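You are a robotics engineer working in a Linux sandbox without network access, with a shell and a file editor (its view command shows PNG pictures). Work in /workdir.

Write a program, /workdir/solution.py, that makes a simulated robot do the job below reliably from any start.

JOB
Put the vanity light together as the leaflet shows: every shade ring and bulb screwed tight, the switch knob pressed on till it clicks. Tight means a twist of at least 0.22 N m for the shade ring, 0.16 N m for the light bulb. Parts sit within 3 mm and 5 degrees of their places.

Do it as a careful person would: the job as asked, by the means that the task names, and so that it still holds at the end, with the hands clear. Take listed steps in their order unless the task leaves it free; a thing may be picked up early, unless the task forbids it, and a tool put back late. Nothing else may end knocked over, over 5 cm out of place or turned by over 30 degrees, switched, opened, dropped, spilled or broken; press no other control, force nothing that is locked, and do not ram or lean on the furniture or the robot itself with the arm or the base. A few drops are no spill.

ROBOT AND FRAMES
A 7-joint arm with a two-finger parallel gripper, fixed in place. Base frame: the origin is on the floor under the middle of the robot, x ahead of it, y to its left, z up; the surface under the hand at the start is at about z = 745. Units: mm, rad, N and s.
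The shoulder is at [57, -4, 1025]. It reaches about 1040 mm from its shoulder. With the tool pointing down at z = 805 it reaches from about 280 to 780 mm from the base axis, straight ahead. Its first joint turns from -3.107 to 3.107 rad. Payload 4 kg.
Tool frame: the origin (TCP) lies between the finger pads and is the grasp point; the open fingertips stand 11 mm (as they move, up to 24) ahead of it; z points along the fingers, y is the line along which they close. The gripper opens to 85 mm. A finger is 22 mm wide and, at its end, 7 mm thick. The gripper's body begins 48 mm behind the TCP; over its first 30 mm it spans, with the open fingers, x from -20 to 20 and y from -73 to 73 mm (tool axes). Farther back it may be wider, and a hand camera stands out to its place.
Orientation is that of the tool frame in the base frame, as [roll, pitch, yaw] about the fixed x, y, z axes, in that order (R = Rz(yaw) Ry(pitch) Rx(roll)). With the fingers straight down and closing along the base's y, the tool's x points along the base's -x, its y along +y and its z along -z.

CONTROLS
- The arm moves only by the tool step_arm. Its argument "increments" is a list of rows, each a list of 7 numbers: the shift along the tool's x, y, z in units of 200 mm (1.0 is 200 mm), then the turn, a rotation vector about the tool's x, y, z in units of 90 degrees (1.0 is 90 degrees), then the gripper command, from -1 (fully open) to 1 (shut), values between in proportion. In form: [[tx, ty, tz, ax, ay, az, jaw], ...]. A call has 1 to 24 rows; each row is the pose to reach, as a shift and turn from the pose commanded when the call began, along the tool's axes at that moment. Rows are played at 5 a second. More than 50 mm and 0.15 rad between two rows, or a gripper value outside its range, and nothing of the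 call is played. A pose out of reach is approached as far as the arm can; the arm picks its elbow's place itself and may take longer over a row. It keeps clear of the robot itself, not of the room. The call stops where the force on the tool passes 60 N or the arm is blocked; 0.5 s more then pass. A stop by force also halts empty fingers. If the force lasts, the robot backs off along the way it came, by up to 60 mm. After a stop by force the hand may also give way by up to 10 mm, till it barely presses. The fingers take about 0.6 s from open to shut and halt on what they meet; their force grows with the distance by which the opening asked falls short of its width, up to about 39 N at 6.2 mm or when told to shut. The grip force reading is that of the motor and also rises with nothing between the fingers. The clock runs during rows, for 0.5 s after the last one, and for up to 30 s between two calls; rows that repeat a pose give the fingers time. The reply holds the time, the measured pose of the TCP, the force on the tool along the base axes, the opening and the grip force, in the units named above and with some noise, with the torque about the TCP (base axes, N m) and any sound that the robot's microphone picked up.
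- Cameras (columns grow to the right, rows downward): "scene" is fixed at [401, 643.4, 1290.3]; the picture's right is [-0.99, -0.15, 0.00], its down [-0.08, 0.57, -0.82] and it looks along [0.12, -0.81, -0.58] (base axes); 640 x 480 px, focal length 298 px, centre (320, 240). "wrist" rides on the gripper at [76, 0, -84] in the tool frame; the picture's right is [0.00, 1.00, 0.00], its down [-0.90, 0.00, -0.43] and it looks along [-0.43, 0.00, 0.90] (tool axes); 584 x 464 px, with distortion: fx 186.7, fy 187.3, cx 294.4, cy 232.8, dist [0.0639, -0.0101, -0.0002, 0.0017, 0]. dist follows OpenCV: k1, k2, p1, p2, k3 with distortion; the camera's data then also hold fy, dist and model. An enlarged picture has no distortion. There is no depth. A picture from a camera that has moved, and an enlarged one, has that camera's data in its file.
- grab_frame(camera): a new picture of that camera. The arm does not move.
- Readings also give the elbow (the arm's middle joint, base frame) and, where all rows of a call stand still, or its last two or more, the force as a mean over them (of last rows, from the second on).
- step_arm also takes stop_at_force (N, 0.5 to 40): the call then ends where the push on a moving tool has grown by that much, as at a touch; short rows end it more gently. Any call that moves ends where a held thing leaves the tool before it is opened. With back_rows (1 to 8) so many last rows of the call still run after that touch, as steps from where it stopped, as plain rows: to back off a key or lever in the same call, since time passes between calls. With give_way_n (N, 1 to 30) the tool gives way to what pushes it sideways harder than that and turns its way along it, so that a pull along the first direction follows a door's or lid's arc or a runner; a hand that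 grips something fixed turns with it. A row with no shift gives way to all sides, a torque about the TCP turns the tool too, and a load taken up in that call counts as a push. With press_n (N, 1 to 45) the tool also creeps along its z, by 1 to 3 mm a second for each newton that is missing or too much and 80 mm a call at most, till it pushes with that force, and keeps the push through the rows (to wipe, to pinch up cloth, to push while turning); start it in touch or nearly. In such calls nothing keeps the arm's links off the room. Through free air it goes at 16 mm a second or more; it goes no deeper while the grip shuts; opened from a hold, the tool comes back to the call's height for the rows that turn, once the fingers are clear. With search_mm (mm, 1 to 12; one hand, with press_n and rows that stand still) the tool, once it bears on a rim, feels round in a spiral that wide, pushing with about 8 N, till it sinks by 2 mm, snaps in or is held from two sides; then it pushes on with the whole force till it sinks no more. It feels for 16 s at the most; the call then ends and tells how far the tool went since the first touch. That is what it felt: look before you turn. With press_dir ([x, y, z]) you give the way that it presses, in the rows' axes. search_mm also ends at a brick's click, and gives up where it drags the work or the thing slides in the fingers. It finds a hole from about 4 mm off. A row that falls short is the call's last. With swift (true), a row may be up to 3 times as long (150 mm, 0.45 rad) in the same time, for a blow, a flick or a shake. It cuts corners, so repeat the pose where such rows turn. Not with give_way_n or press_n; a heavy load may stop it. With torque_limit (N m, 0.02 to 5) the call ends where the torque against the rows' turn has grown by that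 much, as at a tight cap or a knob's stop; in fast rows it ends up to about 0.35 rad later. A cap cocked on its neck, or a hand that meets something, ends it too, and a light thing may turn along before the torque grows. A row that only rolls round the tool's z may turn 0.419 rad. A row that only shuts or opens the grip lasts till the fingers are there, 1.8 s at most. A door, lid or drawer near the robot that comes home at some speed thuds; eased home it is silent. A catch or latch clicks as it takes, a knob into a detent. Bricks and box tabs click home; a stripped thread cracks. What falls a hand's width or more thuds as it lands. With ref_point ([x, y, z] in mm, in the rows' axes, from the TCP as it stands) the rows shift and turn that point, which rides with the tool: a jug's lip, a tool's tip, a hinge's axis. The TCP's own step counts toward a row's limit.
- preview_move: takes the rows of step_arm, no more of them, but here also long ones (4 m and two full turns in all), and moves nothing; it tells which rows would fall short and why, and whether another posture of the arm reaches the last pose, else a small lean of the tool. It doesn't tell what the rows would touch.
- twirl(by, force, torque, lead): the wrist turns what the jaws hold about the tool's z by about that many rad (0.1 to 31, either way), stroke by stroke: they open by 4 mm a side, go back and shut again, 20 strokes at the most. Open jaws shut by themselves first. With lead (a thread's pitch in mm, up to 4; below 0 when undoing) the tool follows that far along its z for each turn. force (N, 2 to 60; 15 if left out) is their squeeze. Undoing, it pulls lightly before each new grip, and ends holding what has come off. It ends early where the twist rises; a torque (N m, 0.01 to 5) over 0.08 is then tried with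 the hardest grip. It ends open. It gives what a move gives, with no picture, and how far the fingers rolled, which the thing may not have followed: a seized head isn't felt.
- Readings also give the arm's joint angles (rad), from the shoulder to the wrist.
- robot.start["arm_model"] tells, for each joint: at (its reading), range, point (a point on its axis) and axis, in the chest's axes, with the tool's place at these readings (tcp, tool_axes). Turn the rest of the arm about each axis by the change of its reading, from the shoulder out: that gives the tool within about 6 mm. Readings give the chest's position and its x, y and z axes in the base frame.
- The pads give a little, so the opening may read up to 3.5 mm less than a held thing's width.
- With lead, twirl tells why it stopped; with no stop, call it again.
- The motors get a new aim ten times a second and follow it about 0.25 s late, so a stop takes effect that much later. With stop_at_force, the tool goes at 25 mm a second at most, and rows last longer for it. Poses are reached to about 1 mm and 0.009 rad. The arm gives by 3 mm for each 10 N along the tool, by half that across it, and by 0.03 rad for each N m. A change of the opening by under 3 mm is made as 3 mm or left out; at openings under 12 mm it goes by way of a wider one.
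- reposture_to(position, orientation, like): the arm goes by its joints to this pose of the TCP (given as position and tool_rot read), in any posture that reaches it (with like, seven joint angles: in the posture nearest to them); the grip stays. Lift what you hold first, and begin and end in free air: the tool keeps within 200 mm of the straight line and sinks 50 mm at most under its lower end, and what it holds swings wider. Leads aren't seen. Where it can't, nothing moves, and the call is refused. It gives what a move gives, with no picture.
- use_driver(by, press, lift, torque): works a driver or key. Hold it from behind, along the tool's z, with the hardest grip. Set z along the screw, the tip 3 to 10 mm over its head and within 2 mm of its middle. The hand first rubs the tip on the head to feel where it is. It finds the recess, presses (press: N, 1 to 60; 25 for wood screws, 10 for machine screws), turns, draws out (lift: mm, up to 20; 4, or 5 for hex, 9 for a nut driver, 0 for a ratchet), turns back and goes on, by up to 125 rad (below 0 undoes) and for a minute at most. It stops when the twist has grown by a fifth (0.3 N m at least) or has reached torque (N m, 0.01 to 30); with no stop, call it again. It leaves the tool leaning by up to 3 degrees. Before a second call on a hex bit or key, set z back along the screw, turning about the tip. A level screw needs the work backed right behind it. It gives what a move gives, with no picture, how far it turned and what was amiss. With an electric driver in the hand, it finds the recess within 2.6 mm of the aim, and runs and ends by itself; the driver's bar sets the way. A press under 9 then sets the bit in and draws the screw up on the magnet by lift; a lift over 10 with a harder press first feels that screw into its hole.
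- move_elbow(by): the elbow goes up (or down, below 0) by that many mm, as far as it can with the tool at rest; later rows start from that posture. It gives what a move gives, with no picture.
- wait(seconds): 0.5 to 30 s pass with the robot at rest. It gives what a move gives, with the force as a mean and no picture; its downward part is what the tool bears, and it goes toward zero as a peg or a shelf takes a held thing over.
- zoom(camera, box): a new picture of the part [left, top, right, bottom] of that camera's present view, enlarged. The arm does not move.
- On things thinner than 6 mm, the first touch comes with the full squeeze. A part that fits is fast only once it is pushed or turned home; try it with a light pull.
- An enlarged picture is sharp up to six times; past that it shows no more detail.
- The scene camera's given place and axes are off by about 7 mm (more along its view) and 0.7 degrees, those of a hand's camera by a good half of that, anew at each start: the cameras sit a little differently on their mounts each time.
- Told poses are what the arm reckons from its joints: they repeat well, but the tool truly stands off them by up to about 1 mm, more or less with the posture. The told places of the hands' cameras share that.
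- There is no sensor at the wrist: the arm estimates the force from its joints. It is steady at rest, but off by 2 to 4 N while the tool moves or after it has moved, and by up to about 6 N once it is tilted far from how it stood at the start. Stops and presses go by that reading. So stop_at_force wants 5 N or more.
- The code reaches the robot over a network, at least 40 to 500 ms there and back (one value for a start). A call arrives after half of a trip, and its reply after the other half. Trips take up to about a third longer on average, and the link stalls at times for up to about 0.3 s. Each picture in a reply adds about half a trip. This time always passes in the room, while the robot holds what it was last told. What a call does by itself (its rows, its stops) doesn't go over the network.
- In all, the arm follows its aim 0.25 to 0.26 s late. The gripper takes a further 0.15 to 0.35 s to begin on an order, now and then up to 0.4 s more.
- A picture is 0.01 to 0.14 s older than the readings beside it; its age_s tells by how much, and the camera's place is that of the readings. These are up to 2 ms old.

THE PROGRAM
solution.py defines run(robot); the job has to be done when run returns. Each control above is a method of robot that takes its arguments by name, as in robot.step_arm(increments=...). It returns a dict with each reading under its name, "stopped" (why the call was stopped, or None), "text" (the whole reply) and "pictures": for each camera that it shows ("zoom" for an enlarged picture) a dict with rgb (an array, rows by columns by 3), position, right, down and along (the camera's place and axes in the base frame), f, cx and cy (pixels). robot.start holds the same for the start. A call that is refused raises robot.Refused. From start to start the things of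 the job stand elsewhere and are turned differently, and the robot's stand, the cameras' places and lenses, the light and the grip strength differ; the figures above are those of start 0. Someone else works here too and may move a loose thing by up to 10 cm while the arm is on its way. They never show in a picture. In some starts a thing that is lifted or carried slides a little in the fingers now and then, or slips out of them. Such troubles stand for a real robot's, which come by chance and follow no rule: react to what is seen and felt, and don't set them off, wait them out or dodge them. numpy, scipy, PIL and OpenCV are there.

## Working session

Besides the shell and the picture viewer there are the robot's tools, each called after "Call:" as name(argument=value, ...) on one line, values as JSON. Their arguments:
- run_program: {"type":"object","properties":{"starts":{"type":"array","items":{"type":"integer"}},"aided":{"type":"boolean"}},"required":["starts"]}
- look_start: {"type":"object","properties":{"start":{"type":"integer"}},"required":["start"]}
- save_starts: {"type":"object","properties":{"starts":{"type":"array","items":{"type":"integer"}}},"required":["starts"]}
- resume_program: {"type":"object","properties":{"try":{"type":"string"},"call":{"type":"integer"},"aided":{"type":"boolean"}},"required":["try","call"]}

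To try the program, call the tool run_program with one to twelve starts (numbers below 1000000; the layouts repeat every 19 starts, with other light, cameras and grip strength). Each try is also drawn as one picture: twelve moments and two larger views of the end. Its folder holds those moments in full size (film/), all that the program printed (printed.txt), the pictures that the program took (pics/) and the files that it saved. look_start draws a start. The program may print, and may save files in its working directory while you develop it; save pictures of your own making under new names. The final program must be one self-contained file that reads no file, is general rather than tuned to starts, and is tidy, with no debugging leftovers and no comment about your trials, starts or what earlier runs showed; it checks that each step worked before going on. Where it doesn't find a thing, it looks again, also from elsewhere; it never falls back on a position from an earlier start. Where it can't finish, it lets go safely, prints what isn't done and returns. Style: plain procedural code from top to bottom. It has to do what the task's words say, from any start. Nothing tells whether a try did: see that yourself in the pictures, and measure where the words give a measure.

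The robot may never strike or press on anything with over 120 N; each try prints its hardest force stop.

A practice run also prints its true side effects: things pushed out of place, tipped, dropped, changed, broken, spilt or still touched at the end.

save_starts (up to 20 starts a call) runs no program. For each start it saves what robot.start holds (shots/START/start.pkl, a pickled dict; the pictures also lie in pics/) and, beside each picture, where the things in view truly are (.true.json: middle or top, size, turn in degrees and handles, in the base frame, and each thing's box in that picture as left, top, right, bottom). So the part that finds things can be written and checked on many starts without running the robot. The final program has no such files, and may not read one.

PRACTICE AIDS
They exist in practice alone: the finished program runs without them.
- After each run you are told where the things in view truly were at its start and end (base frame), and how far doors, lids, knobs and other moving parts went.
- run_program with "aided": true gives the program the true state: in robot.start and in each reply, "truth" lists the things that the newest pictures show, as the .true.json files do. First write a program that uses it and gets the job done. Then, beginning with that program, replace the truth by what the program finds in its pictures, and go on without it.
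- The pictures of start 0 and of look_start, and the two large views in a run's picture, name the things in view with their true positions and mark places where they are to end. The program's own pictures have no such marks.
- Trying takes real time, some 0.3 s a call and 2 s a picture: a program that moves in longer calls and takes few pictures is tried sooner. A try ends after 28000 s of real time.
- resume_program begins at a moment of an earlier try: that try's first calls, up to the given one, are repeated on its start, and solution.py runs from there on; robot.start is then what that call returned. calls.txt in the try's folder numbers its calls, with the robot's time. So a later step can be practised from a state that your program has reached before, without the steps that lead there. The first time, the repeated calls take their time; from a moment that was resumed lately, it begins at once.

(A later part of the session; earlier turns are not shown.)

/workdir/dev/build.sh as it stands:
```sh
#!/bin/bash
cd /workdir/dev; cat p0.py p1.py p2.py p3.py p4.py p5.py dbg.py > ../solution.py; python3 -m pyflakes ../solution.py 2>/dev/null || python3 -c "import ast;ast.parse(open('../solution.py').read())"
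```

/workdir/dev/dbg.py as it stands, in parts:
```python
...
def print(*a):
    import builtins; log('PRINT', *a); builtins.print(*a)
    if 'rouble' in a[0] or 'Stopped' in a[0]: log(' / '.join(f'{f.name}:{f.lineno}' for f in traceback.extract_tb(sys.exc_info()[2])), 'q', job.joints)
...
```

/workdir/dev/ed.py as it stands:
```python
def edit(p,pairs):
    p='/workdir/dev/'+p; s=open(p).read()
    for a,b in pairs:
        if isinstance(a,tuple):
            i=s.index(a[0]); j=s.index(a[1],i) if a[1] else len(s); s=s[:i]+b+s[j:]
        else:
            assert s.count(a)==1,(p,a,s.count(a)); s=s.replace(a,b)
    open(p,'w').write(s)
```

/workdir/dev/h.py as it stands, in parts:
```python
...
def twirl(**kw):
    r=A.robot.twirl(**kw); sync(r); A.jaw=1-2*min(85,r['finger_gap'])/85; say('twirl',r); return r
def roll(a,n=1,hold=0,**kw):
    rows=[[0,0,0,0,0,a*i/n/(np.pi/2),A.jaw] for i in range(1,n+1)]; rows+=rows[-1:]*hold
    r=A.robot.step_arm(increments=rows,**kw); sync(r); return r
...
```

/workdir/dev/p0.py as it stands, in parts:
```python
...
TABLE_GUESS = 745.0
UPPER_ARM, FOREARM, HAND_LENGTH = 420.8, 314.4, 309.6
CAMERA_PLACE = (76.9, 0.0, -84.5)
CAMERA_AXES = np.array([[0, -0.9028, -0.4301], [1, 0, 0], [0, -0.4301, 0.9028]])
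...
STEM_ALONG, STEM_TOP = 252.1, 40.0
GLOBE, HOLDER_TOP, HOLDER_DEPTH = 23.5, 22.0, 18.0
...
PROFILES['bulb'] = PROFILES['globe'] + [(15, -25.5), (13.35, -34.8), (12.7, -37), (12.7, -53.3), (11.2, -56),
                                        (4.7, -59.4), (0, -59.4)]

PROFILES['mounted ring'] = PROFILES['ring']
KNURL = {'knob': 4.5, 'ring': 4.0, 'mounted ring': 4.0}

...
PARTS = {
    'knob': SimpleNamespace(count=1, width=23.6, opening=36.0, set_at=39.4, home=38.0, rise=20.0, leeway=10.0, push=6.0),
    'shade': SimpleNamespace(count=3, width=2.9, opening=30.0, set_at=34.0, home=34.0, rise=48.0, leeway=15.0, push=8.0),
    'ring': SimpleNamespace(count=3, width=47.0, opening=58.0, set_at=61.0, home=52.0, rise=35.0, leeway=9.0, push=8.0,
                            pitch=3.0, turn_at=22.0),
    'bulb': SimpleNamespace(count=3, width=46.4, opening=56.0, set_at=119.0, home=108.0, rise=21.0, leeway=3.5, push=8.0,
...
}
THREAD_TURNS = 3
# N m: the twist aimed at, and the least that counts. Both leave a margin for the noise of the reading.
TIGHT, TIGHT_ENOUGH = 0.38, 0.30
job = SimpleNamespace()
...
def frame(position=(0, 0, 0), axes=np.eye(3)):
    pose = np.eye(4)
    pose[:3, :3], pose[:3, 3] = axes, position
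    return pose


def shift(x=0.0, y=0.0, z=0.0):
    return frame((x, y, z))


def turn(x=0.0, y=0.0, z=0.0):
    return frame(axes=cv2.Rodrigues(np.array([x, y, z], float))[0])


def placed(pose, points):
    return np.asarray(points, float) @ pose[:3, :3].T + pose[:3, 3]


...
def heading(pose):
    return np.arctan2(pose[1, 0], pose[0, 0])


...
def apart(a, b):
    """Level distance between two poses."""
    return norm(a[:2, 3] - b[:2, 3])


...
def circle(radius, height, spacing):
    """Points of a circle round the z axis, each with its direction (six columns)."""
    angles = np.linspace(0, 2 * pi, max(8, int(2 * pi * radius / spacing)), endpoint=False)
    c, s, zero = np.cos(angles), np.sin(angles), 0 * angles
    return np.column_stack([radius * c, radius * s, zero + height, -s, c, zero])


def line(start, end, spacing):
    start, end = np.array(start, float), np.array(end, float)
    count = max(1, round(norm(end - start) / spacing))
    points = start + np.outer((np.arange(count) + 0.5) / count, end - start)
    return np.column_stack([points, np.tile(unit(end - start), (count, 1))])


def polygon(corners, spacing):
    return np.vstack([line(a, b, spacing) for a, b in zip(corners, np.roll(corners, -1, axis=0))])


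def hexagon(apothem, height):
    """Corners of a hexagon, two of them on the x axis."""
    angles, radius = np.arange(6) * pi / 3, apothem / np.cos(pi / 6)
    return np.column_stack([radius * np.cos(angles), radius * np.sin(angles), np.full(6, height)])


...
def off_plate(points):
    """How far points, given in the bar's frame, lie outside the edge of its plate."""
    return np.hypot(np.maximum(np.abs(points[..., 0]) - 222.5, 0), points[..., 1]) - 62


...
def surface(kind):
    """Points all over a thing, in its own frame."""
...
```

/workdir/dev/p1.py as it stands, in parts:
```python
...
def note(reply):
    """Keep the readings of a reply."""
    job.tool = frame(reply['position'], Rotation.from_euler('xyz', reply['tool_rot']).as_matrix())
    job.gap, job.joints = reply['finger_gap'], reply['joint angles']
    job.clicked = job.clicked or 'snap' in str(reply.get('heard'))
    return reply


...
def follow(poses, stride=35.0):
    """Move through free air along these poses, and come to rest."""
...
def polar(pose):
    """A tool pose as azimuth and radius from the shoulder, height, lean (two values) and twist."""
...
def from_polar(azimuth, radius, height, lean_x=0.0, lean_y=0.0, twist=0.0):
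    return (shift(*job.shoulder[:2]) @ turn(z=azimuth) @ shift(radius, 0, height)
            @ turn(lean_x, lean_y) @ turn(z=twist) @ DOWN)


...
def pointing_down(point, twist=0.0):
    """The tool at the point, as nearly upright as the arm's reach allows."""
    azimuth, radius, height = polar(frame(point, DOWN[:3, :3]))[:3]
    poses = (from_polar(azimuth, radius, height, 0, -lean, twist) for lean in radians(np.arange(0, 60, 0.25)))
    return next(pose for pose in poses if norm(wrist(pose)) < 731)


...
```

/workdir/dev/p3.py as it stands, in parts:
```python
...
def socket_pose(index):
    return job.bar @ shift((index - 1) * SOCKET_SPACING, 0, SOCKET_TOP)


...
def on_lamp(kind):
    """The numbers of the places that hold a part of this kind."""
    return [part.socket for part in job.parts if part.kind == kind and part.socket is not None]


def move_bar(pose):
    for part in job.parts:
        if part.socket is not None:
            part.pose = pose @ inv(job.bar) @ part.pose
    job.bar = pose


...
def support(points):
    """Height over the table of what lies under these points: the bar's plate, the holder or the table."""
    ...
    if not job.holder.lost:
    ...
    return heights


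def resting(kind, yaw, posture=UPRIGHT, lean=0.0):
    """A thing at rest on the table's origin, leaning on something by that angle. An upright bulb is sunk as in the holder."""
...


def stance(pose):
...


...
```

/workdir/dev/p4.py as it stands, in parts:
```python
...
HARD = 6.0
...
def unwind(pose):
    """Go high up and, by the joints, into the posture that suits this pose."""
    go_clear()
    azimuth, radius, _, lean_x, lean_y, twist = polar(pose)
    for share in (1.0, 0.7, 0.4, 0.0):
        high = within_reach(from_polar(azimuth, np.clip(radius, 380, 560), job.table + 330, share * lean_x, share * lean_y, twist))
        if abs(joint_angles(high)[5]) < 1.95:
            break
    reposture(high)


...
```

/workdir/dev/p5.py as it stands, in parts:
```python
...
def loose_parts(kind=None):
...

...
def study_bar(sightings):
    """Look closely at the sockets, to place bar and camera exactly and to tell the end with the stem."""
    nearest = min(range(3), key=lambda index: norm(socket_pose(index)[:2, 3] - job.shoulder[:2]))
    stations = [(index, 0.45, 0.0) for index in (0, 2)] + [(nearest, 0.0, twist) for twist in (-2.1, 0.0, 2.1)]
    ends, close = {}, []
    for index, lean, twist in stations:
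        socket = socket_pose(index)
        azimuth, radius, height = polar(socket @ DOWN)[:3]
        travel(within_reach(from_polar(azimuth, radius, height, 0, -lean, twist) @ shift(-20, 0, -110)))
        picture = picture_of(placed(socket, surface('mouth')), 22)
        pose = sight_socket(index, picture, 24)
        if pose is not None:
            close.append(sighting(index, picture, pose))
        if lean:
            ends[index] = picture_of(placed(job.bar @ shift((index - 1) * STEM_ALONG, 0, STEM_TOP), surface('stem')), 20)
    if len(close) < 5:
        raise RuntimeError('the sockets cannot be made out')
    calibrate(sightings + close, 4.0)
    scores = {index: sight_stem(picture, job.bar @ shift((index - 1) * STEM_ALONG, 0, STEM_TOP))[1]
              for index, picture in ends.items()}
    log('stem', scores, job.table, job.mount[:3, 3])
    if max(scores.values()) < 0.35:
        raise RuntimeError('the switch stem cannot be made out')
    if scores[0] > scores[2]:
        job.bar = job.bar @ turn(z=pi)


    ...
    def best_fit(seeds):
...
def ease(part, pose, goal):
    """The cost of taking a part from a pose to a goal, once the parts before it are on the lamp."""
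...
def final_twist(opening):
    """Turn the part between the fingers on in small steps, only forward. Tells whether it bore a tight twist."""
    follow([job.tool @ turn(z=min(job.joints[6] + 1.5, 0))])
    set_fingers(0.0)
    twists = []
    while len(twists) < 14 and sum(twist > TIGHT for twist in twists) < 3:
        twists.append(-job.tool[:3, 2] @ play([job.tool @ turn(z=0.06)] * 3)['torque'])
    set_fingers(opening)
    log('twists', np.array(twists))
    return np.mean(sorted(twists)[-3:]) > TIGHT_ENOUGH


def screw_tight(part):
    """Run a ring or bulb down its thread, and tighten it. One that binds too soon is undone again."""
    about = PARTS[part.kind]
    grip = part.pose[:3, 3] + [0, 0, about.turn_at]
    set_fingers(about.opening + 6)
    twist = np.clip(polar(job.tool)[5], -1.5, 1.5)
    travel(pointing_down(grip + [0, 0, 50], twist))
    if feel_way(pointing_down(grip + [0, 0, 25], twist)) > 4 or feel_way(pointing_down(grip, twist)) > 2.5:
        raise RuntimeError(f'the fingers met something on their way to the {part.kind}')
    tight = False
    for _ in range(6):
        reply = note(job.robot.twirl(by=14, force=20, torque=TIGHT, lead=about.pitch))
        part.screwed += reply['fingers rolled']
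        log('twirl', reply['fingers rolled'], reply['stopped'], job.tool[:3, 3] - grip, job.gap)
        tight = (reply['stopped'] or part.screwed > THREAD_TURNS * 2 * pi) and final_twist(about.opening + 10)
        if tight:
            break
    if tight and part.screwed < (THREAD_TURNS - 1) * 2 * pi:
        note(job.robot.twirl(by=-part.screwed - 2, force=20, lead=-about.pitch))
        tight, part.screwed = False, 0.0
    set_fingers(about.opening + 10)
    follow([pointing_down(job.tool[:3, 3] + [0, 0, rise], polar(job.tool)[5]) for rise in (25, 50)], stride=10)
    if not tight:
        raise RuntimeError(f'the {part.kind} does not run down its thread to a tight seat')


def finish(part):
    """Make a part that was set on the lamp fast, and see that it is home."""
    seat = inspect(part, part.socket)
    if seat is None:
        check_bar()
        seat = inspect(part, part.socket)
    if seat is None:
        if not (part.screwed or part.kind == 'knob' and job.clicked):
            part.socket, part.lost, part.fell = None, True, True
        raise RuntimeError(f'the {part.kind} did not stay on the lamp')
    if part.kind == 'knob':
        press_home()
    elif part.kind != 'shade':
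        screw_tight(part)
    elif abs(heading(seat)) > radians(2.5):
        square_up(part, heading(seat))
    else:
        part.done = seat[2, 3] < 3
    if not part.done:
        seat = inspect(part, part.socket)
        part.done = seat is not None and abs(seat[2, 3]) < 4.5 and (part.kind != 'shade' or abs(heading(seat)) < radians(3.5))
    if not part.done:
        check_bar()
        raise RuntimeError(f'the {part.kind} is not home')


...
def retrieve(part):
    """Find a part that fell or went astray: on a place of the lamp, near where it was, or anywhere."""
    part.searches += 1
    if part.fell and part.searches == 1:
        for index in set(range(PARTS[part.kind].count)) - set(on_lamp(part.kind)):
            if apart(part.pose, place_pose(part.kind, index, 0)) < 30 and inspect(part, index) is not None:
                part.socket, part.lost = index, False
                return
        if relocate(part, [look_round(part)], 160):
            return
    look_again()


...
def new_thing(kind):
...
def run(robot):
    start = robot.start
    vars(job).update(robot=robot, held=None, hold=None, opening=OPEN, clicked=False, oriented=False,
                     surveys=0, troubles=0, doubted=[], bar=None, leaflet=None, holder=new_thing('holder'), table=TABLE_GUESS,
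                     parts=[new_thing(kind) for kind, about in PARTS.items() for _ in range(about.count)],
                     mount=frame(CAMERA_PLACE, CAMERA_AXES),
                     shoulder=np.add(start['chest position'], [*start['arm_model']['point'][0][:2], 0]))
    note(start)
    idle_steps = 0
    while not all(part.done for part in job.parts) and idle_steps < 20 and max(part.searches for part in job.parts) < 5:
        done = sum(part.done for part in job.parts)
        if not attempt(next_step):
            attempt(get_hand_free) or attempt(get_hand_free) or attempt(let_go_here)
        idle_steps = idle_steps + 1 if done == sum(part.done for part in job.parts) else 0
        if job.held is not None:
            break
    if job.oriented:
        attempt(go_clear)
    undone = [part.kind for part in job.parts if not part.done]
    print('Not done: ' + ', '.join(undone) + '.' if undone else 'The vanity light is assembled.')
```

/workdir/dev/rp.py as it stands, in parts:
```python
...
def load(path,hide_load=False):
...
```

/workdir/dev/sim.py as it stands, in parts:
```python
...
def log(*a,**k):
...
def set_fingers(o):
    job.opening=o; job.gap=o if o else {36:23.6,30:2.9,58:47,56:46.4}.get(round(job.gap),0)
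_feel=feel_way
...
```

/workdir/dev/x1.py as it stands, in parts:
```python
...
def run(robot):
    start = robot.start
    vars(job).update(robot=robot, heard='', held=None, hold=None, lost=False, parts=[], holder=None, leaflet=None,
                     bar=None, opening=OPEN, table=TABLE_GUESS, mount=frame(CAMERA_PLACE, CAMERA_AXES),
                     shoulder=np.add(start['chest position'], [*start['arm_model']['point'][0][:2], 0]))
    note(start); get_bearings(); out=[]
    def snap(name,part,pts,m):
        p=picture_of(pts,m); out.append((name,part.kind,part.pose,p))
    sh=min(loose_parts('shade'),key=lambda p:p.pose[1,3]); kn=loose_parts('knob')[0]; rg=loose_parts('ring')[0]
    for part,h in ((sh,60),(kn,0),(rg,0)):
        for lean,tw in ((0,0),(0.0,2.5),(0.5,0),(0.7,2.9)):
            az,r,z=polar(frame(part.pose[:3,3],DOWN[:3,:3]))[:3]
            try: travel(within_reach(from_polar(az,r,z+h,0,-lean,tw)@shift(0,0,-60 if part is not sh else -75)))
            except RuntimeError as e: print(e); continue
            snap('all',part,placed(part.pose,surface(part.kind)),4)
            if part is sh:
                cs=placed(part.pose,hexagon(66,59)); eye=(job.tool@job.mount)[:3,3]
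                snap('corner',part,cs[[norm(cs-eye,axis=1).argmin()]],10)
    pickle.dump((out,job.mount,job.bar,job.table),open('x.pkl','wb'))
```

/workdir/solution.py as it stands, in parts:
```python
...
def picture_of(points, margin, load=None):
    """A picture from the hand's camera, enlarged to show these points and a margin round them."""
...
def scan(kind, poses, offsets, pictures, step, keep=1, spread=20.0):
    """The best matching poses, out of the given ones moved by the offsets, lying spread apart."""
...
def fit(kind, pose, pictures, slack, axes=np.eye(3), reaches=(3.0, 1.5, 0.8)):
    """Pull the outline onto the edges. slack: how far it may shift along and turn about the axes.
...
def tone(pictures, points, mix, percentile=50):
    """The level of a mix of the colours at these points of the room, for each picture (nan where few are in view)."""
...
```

```bash
cd /workdir; awk 'length>120 {print FILENAME":"FNR": "$0}' dev/p[0-5].py | grep -v "log(" | cut -c1-160; grep -n "#" solution.py | grep -v -- "-----"
```

```text
dev/p0.py:53:     'knob': SimpleNamespace(count=1, width=23.6, opening=36.0, set_at=39.4, home=38.0, rise=20.0, leeway=10.0, push=6.0),
dev/p0.py:54:     'shade': SimpleNamespace(count=3, width=2.9, opening=30.0, set_at=34.0, home=34.0, rise=48.0, leeway=15.0, push=8.0),
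dev/p0.py:57:     'bulb': SimpleNamespace(count=3, width=46.4, opening=56.0, set_at=119.0, home=108.0, rise=21.0, leeway=3.5, push=8.0,
dev/p0.py:253:         return np.vstack(loops + [polygon(hexagon(a, z), 4) for a, z in ((67.5, 60), (64, 60), (36, 2), (27, 2))])[:, :3]
dev/p1.py:95:     lift = np.arctan2(np.hypot(x, y), z) - np.arccos((UPPER_ARM ** 2 + span ** 2 - FOREARM ** 2) / (2 * UPPER_ARM * span))
dev/p3.py:117:         heights = heights + HOLDER_TOP * (np.abs(placed(inv(job.holder.pose), points)[..., :2]) < (105, 30)).all(axis=-1)
dev/p3.py:122:     """A thing at rest on the table's origin, leaning on something by that angle. An upright bulb is sunk as in the holder."""
dev/p3.py:142:     return shift(*pose[:2, 3], support(pose[:3, 3]) * (kind != 'holder' and not lean)) @ resting(kind, yaw, stance(pose), lean)
dev/p3.py:182:         pose, score = fit(kind, pose, pictures, (5, 5, rise, 0.001, pitch, 0.1), turn(z=heading(pose))[:3, :3], (5, 3, 1.5, 0.8))
dev/p3.py:187:     """Places within reach (in the bar's axes) of middle where a thing may rest: flat ones with their heights, and by an edge."""
dev/p3.py:215:         return poses + [pose for hole in holes if apart(hole, middle) < max(reach) and all(apart(hole, t) > 20 for t in taken)
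dev/p4.py:86:         high = within_reach(from_polar(azimuth, np.clip(radius, 380, 560), job.table + 330, share * lean_x, share * lean_y, twist))
dev/p4.py:216:     """Go to a pose close to near from which the camera looks down on a level circle, past the fingers and their load."""
dev/p4.py:217:     probe = SimpleNamespace(tool=np.eye(4), f=187.0, centre=np.array([294.0, 233.0]), clear=np.zeros((464, 584), np.uint8))
dev/p5.py:83:             ends[index] = picture_of(placed(job.bar @ shift((index - 1) * STEM_ALONG, 0, STEM_TOP), surface('stem')), 20)
dev/p5.py:173:     middle, face = (tone([picture], placed(pose, np.vstack([circle(r, -11, 1)[:, :3] for r in radii])), np.ones(3), 20)[0]
dev/p5.py:179:     """Take a part in a way that suits its goal. Gives the tool's pose planned for the goal, or None if there is no way."""
dev/p5.py:230:     near = best_fit([shift(z=-slide) @ expected for slide in (0, 3, 6)] + scan(kind, [expected], slides, [picture], 2.0, 3, 3))
dev/p5.py:344:     merits = room - 0.12 * np.abs(norm(spots - job.shoulder[:2], axis=1) - 530) - 0.1 * norm(spots - part.pose[:2, 3], axis=1)
dev/p5.py:373:     """Lay a part where it is easy to take, a toppled one a quarter turn nearer to upright. Tells whether there was a way."""
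dev/p5.py:393:         return norm(placed(other.pose, surface(other.kind))[:, :2] - part.pose[:2, 3], axis=1).min() - 40 * (other.kind == 'shade')
dev/p5.py:406:         if part.moves < 4 and off_plate(placed(inv(job.bar), part.pose[:3, 3])) < 110 and ease(part, part.pose, lamp) > HARD:
dev/p5.py:417:         index = min(set(range(about.count)) - set(on_lamp(kind)), key=lambda index: apart(part.pose, socket_pose(index)))
dev/p5.py:552:         part.done = seat is not None and abs(seat[2, 3]) < 4.5 and (part.kind != 'shade' or abs(heading(seat)) < radians(3.5))
dev/p5.py:586:     lost = [part for part in job.parts if part.lost and (part.searches < 2 or part.kind == kind and not loose_parts(kind))]
dev/p5.py:629:                      surveys=0, troubles=0, doubted=[], bar=None, leaflet=None, holder=new_thing('holder'), table=TABLE_GUESS,
18:# The robot.
26:# The lamp. Heights are over the table.
31:# Half sections (radius, height) of the round things, from the top over the outside to the bottom.
46:# The parts, in the leaflet's order.
47:#   width, opening: the fingers' gap on the part, and round it
48:#   set_at, home: the height of its origin where it is set on the lamp, and where it is fast
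49:#   rise, leeway: how far over set_at it is held before it goes on, and may stop yet count as on
50:#   push: the force that it may meet on its way on
51:#   pitch, turn_at: its thread, and the height over its origin to turn it at
61:# N m: the twist aimed at, and the least that counts. Both leave a margin for the noise of the reading.
1038:        # A skewed hold reaches farther, and tips the shade as the fingers shut.
1043:        # Leaning below 0, the globe hides the bulb's base from the camera.
1044:        # Shallow holds clear the holder's top, but leave the globe little room to slide.
1054:        # A slanting hold from either end gives the part a quarter turn on the table.
1058:        # A square hold, by the sides or by the ends, shifts it as it lies.
```

```bash
cd /workdir; python3 - <<'E'
exec(open('dev/ed.py').read())
edit('p0.py',[(("    'knob': SimpleNamespace(count=1","}\nTHREAD_TURNS"),'''    'knob': SimpleNamespace(count=1, width=23.6, opening=36, set_at=39.4, home=38, rise=20, leeway=10, push=6),
    'shade': SimpleNamespace(count=3, width=2.9, opening=30, set_at=34, home=34, rise=48, leeway=15, push=8),
    'ring': SimpleNamespace(count=3, width=47.0, opening=58, set_at=61, home=52, rise=35, leeway=9, push=8,
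                            pitch=3.0, turn_at=22),
    'bulb': SimpleNamespace(count=3, width=46.4, opening=56, set_at=119, home=108, rise=21, leeway=3.5, push=8,
                            pitch=3.63, turn_at=2),
'''),
("""        return np.vstack(loops + [polygon(hexagon(a, z), 4) for a, z in ((67.5, 60), (64, 60), (36, 2), (27, 2))])[:, :3]
""","""        loops += [polygon(hexagon(apothem, z), 4) for apothem, z in ((67.5, 60), (64, 60), (36, 2), (27, 2))]
        return np.vstack(loops)[:, :3]
"""),
("""def polygon(corners, spacing):
    return np.vstack([line(a, b, spacing) for a, b in zip(corners, np.roll(corners, -1, axis=0))])""",
"""def polygon(vertices, spacing):
    return np.vstack([line(a, b, spacing) for a, b in zip(vertices, np.roll(vertices, -1, axis=0))])"""),
("(4.7, -59.4), (0, -59.4)]\n\nPROFILES","(4.7, -59.4), (0, -59.4)]\nPROFILES"),
("KNURL = {","KNURL = {"),
])
edit('p1.py',[("""    lift = np.arctan2(np.hypot(x, y), z) - np.arccos((UPPER_ARM ** 2 + span ** 2 - FOREARM ** 2) / (2 * UPPER_ARM * span))
""","""    lift = np.arctan2(np.hypot(x, y), z)
    lift -= np.arccos((UPPER_ARM ** 2 + span ** 2 - FOREARM ** 2) / (2 * UPPER_ARM * span))
""")])
edit('p3.py',[("""        heights = heights + HOLDER_TOP * (np.abs(placed(inv(job.holder.pose), points)[..., :2]) < (105, 30)).all(axis=-1)
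""","""        on_holder = (np.abs(placed(inv(job.holder.pose), points)[..., :2]) < (105, 30)).all(axis=-1)
        heights = heights + HOLDER_TOP * on_holder
"""),
('''"""A thing at rest on the table's origin, leaning on something by that angle. An upright bulb is sunk as in the holder."""''',
 '''"""A thing at rest on the table's origin, propped up by lean. An upright bulb is sunk as in the holder."""'''),
("""    return shift(*pose[:2, 3], support(pose[:3, 3]) * (kind != 'holder' and not lean)) @ resting(kind, yaw, stance(pose), lean)
""","""    height = support(pose[:3, 3]) * (kind != 'holder' and not lean)
    return shift(*pose[:2, 3], height) @ resting(kind, yaw, stance(pose), lean)
"""),
("""        pose, score = fit(kind, pose, pictures, (5, 5, rise, 0.001, pitch, 0.1), turn(z=heading(pose))[:3, :3], (5, 3, 1.5, 0.8))
""","""        axes = turn(z=heading(pose))[:3, :3]
        pose, score = fit(kind, pose, pictures, (5, 5, rise, 0.001, pitch, 0.1), axes, (5, 3, 1.5, 0.8))
"""),
('''"""Places within reach (in the bar's axes) of middle where a thing may rest: flat ones with their heights, and by an edge."""''',
 '''"""Places within reach (in the bar's axes) of middle where a thing may rest: flat ones, and ones by an edge."""'''),
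("""        return poses + [pose for hole in holes if apart(hole, middle) < max(reach) and all(apart(hole, t) > 20 for t in taken)
                        for pose in scan(""","""        holes = [hole for hole in holes if apart(hole, middle) < max(reach) and all(apart(hole, t) > 20 for t in taken)]
        return poses + [pose for hole in holes
                        for pose in scan(""")])
edit('p4.py',[("""    azimuth, radius, _, lean_x, lean_y, twist = polar(pose)
""","""    azimuth, radius, _, lean_x, lean_y, twist = polar(pose)
    radius = np.clip(radius, 380, 560)
"""),("from_polar(azimuth, np.clip(radius, 380, 560), job.table + 330","from_polar(azimuth, radius, job.table + 330"),
('''"""Go to a pose close to near from which the camera looks down on a level circle, past the fingers and their load."""''',
 '''"""Go to a pose close to near from which the camera looks down on a level circle, past the hand and its load."""'''),
("centre=np.array([294.0, 233.0]), clear=np.zeros((464, 584), np.uint8))","centre=np.array([294, 233]), clear=np.zeros((464, 584), np.uint8))")])
edit('p5.py',[("""    ends, close = {}, []
""","""    stems = {index: job.bar @ shift((index - 1) * STEM_ALONG, 0, STEM_TOP) for index in (0, 2)}
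    ends, close = {}, []
"""),("picture_of(placed(job.bar @ shift((index - 1) * STEM_ALONG, 0, STEM_TOP), surface('stem')), 20)","picture_of(placed(stems[index], surface('stem')), 20)"),
("""    middle, face = (tone([picture], placed(pose, np.vstack([circle(r, -11, 1)[:, :3] for r in radii])), np.ones(3), 20)[0]
                    for radii in ((1.5, 2.5, 3.6), (6, 7)))
""","""    zones = (np.vstack([circle(radius, -11, 1)[:, :3] for radius in radii]) for radii in ((1.5, 2.5, 3.6), (6, 7)))
    middle, face = (tone([picture], placed(pose, zone), np.ones(3), 20)[0] for zone in zones)
"""),
('''Gives the tool's pose planned for the goal, or None if there is no way."""''','''Gives the tool's pose planned for the goal, or None."""'''),
("""    near = best_fit([shift(z=-slide) @ expected for slide in (0, 3, 6)] + scan(kind, [expected], slides, [picture], 2.0, 3, 3))
""","""    sunk = [shift(z=-slide) @ expected for slide in (0, 3, 6)]
    near = best_fit(sunk + scan(kind, [expected], slides, [picture], 2.0, 3, 3))
"""),
("""    merits = room - 0.12 * np.abs(norm(spots - job.shoulder[:2], axis=1) - 530) - 0.1 * norm(spots - part.pose[:2, 3], axis=1)
""","""    merits = (room - 0.12 * np.abs(norm(spots - job.shoulder[:2], axis=1) - 530)
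              - 0.1 * norm(spots - part.pose[:2, 3], axis=1))
"""),
('''"""Lay a part where it is easy to take, a toppled one a quarter turn nearer to upright. Tells whether there was a way."""''',
 '''"""Lay a part where it is easy to take, a toppled one a quarter turn nearer to upright. Tells whether it could."""'''),
("""        return norm(placed(other.pose, surface(other.kind))[:, :2] - part.pose[:2, 3], axis=1).min() - 40 * (other.kind == 'shade')
""","""        points = placed(other.pose, surface(other.kind))[:, :2]
        return norm(points - part.pose[:2, 3], axis=1).min() - 40 * (other.kind == 'shade')
"""),
("""        if part.moves < 4 and off_plate(placed(inv(job.bar), part.pose[:3, 3])) < 110 and ease(part, part.pose, lamp) > HARD:
""","""        by_bar = off_plate(placed(inv(job.bar), part.pose[:3, 3])) < 110
        if part.moves < 4 and by_bar and ease(part, part.pose, lamp) > HARD:
"""),
("""        index = min(set(range(about.count)) - set(on_lamp(kind)), key=lambda index: apart(part.pose, socket_pose(index)))
""","""        index = min(vacant(kind), key=lambda index: apart(part.pose, socket_pose(index)))
"""),
("for index in set(range(PARTS[part.kind].count)) - set(on_lamp(part.kind)):","for index in vacant(part.kind):"),
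("""        part.done = seat is not None and abs(seat[2, 3]) < 4.5 and (part.kind != 'shade' or abs(heading(seat)) < radians(3.5))
""","""        part.done = (seat is not None and abs(seat[2, 3]) < 4.5
                     and (part.kind != 'shade' or abs(heading(seat)) < radians(3.5)))
"""),
("""    lost = [part for part in job.parts if part.lost and (part.searches < 2 or part.kind == kind and not loose_parts(kind))]
""","""    lost = [part for part in job.parts
            if part.lost and (part.searches < 2 or part.kind == kind and not loose_parts(kind))]
"""),
("""                     surveys=0, troubles=0, doubted=[], bar=None, leaflet=None, holder=new_thing('holder'), table=TABLE_GUESS,
""","""                     surveys=0, troubles=0, doubted=[], bar=None, leaflet=None, holder=new_thing('holder'),
"""),
("                     mount=frame(CAMERA_PLACE, CAMERA_AXES),\n","                     table=TABLE_GUESS, mount=frame(CAMERA_PLACE, CAMERA_AXES),\n"),
])
edit('p3.py',[('''def move_bar(pose):''','''def vacant(kind):
    return [index for index in range(PARTS[kind].count) if index not in on_lamp(kind)]


def move_bar(pose):''')])
E
python3 dev/final.py; awk 'length>120 {print FNR": "$0}' solution.py; sed -n 1,66p solution.py; tail -32 solution.py
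```

```text
unused top: ['run']
1776 lines; longest 120 0 over 120
"""Put the vanity light together: knob, three shades, three shade rings, three bulbs.

Poses are 4 x 4 matrices in the base frame; lengths are in mm and angles in rad. A part's own z is
its axis, upward as it sits on the lamp. The bar's x runs along its sockets toward the switch stem.
"""
from functools import lru_cache
from itertools import combinations, product
from types import SimpleNamespace

import cv2
import numpy as np
from numpy import pi, radians
from numpy.linalg import inv, norm
from scipy.optimize import least_squares
from scipy.spatial import ConvexHull, KDTree
from scipy.spatial.transform import Rotation

# The robot.
TABLE_GUESS = 745.0
UPPER_ARM, FOREARM, HAND_LENGTH = 420.8, 314.4, 309.6
CAMERA_PLACE = (76.9, 0.0, -84.5)
CAMERA_AXES = np.array([[0, -0.9028, -0.4301], [1, 0, 0], [0, -0.4301, 0.9028]])
OPEN = 85.0
DOWN = np.diag([1.0, -1.0, -1.0, 1.0])

# The lamp. Heights are over the table.
SOCKET_SPACING, SOCKET_TOP, FLANGE_TOP, PLATE_TOP = 160.0, 72.0, 34.0, 22.0
STEM_ALONG, STEM_TOP = 252.1, 40.0
GLOBE, HOLDER_TOP, HOLDER_DEPTH = 23.5, 22.0, 18.0

# Half sections (radius, height) of the round things, from the top over the outside to the bottom.
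PROFILES = {
    'socket': [(15.17, 0), (19, 0), (19, -30)],
    'mouth': [(15.17, 0), (19, 0), (19, -3)],
    'stem': [(2, 0), (3, -1), (3, -13), (8.85, -13), (8.85, -17)],
    'knob': [(0, 11), (5, 10.8), (9.7, 9.8), (11.9, 7.8), (11.65, -11), (3, -11)],
    'ring': [(19.85, 15), (23.2, 15), (23.2, -15), (19.85, -15)],
    'globe': [(GLOBE * np.sin(a), GLOBE * np.cos(a)) for a in np.linspace(0, 2.0, 13)],
}
PROFILES['bulb'] = PROFILES['globe'] + [(15, -25.5), (13.35, -34.8), (12.7, -37), (12.7, -53.3), (11.2, -56),
                                        (4.7, -59.4), (0, -59.4)]
PROFILES['mounted ring'] = PROFILES['ring']
KNURL = {'knob': 4.5, 'ring': 4.0, 'mounted ring': 4.0}

# The parts, in the leaflet's order.
#   width, opening: the fingers' gap on the part, and round it
#   set_at, home: the height of its origin where it is set on the lamp, and where it is fast
#   rise, leeway: how far over set_at it is held before it goes on, and may stop yet count as on
#   push: the force that it may meet on its way on
#   pitch, turn_at: its thread, and the height over its origin to turn it at
PARTS = {
    'knob': SimpleNamespace(count=1, width=23.6, opening=36, set_at=39.4, home=38, rise=20, leeway=10, push=6),
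    'shade': SimpleNamespace(count=3, width=2.9, opening=30, set_at=34, home=34, rise=48, leeway=15, push=8),
    'ring': SimpleNamespace(count=3, width=47.0, opening=58, set_at=61, home=52, rise=35, leeway=9, push=8,
                            pitch=3.0, turn_at=22),
    'bulb': SimpleNamespace(count=3, width=46.4, opening=56, set_at=119, home=108, rise=21, leeway=3.5, push=8,
                            pitch=3.63, turn_at=2),
}
THREAD_TURNS = 3
# N m: the twist aimed at, and the least that counts. Both leave a margin for the noise of the reading.
TIGHT, TIGHT_ENOUGH = 0.38, 0.30

job = SimpleNamespace()


# ---------------------------------------------------------------- poses
    """Lower a held part straight down onto whatever is there, and let go."""
    while job.held is not None and job.tool[2, 3] > job.table and feel_way(shift(z=-40) @ job.tool, force=6) < 5:
        pass
    if job.held is not None:
        let_go()


def new_thing(kind):
    return SimpleNamespace(kind=kind, pose=None, lost=True, fell=False, socket=None, done=False,
                           tried=[], turns_taken=0, moves=0, searches=0, screwed=0.0)


def run(robot):
    start = robot.start
    vars(job).update(robot=robot, held=None, hold=None, opening=OPEN, clicked=False, oriented=False,
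                     surveys=0, troubles=0, doubted=[], bar=None, leaflet=None, holder=new_thing('holder'),
                     parts=[new_thing(kind) for kind, about in PARTS.items() for _ in range(about.count)],
                     table=TABLE_GUESS, mount=frame(CAMERA_PLACE, CAMERA_AXES),
                     shoulder=np.add(start['chest position'], [*start['arm_model']['point'][0][:2], 0]))
    note(start)
    idle_steps = 0
    while not all(part.done for part in job.parts) and idle_steps < 20 and max(part.searches for part in job.parts) < 5:
        done = sum(part.done for part in job.parts)
        if not attempt(next_step):
            attempt(get_hand_free) or attempt(get_hand_free) or attempt(let_go_here)
        idle_steps = idle_steps + 1 if done == sum(part.done for part in job.parts) else 0
        if job.held is not None:
            break
    if job.oriented:
        attempt(go_clear)
    undone = [part.kind for part in job.parts if not part.done]
    print('Not done: ' + ', '.join(undone) + '.' if undone else 'The vanity light is assembled.')
```

```bash
cd /workdir; python3 - <<'E'
exec(open('dev/ed.py').read())
edit('p5.py',[('''only forward. Tells whether it bore a tight twist."""''','''only forward. Gives the twist that it bore."""'''),
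("    return np.mean(sorted(twists)[-3:]) > TIGHT_ENOUGH\n","    return np.mean(sorted(twists)[-3:])\n"),
(("    tight = False\n    for _ in range(6):","def finish(part):"),'''    borne = 0.0
    for _ in range(6):
        reply = note(job.robot.twirl(by=14, force=20, torque=TIGHT, lead=about.pitch))
        part.screwed += reply['fingers rolled']
        log('twirl', reply['fingers rolled'], reply['stopped'], job.tool[:3, 3] - grip, job.gap)
        if reply['stopped'] or part.screwed > THREAD_TURNS * 2 * pi:
            borne = final_twist(about.opening + 10)
        if borne > TIGHT_ENOUGH:
            break
    if borne > TIGHT_ENOUGH and part.screwed < (THREAD_TURNS - 1) * 2 * pi:
        note(job.robot.twirl(by=-part.screwed - 2, force=20, lead=-about.pitch))
        borne, part.screwed = 0.0, 0.0
    set_fingers(about.opening + 10)
    follow([pointing_down(job.tool[:3, 3] + [0, 0, rise], polar(job.tool)[5]) for rise in (25, 50)], stride=10)
    if borne <= TIGHT_ENOUGH:
        raise RuntimeError(f'the {part.kind} does not run down its thread to a tight seat')
    print(f'Tightened a {part.kind} to {borne:.2f} N m.')


''')])
E
sed -i 's/{36:23.6,30:2.9/{36:23.6,30:2.9/' dev/sim.py; python3 dev/final.py; bash dev/build.sh; cat dev/y14.py
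```

```text
unused top: ['run']
1778 lines; longest 120 0 over 120
import sys,glob,re,pickle,numpy as np,os
for r in sorted(glob.glob('runs/'+sys.argv[1])):
    if not os.path.exists(r+'/log.txt'): continue
    L=open(r+'/log.txt').read().splitlines()
    last=None; tw=[]; out=[]
    for l in L:
        m=re.match(r'\[(\d+) \d+s\] inspect (ring|bulb)',l)
        if m:
            n=int(m[1]); kind=m[2]
            z=pickle.load(open(f'{r}/z{n:03d}.pkl','rb'))
            cur=None
            if z['truth']:
                j=z['job']; parts=[p for p in j['parts'] if p.kind==kind and p.socket is not None and not p.done]
                if parts:
                    P=parts[0].pose[:2,3]
                    ts=[t for t in z['truth'] if t['name'].endswith(kind)]
                    t=min(ts,key=lambda t:np.linalg.norm(np.array(t['centre'][:2])-P))
                    cur=t['yaw']
            if tw:
                d=None if cur is None or last is None else (last-cur+180)%360-180
                out.append(f'{kind[0]} {sum(tw):.2f}({"+".join(f"{t:.2f}" for t in tw[1:])}) {d}')
            tw=[]; last=cur
        m=re.match(r'\[(\d+) \d+s\] twirl ([-\d.]+)',l)
        if m: tw.append(float(m[2]))
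    print(r[5:],' | '.join(out))
```

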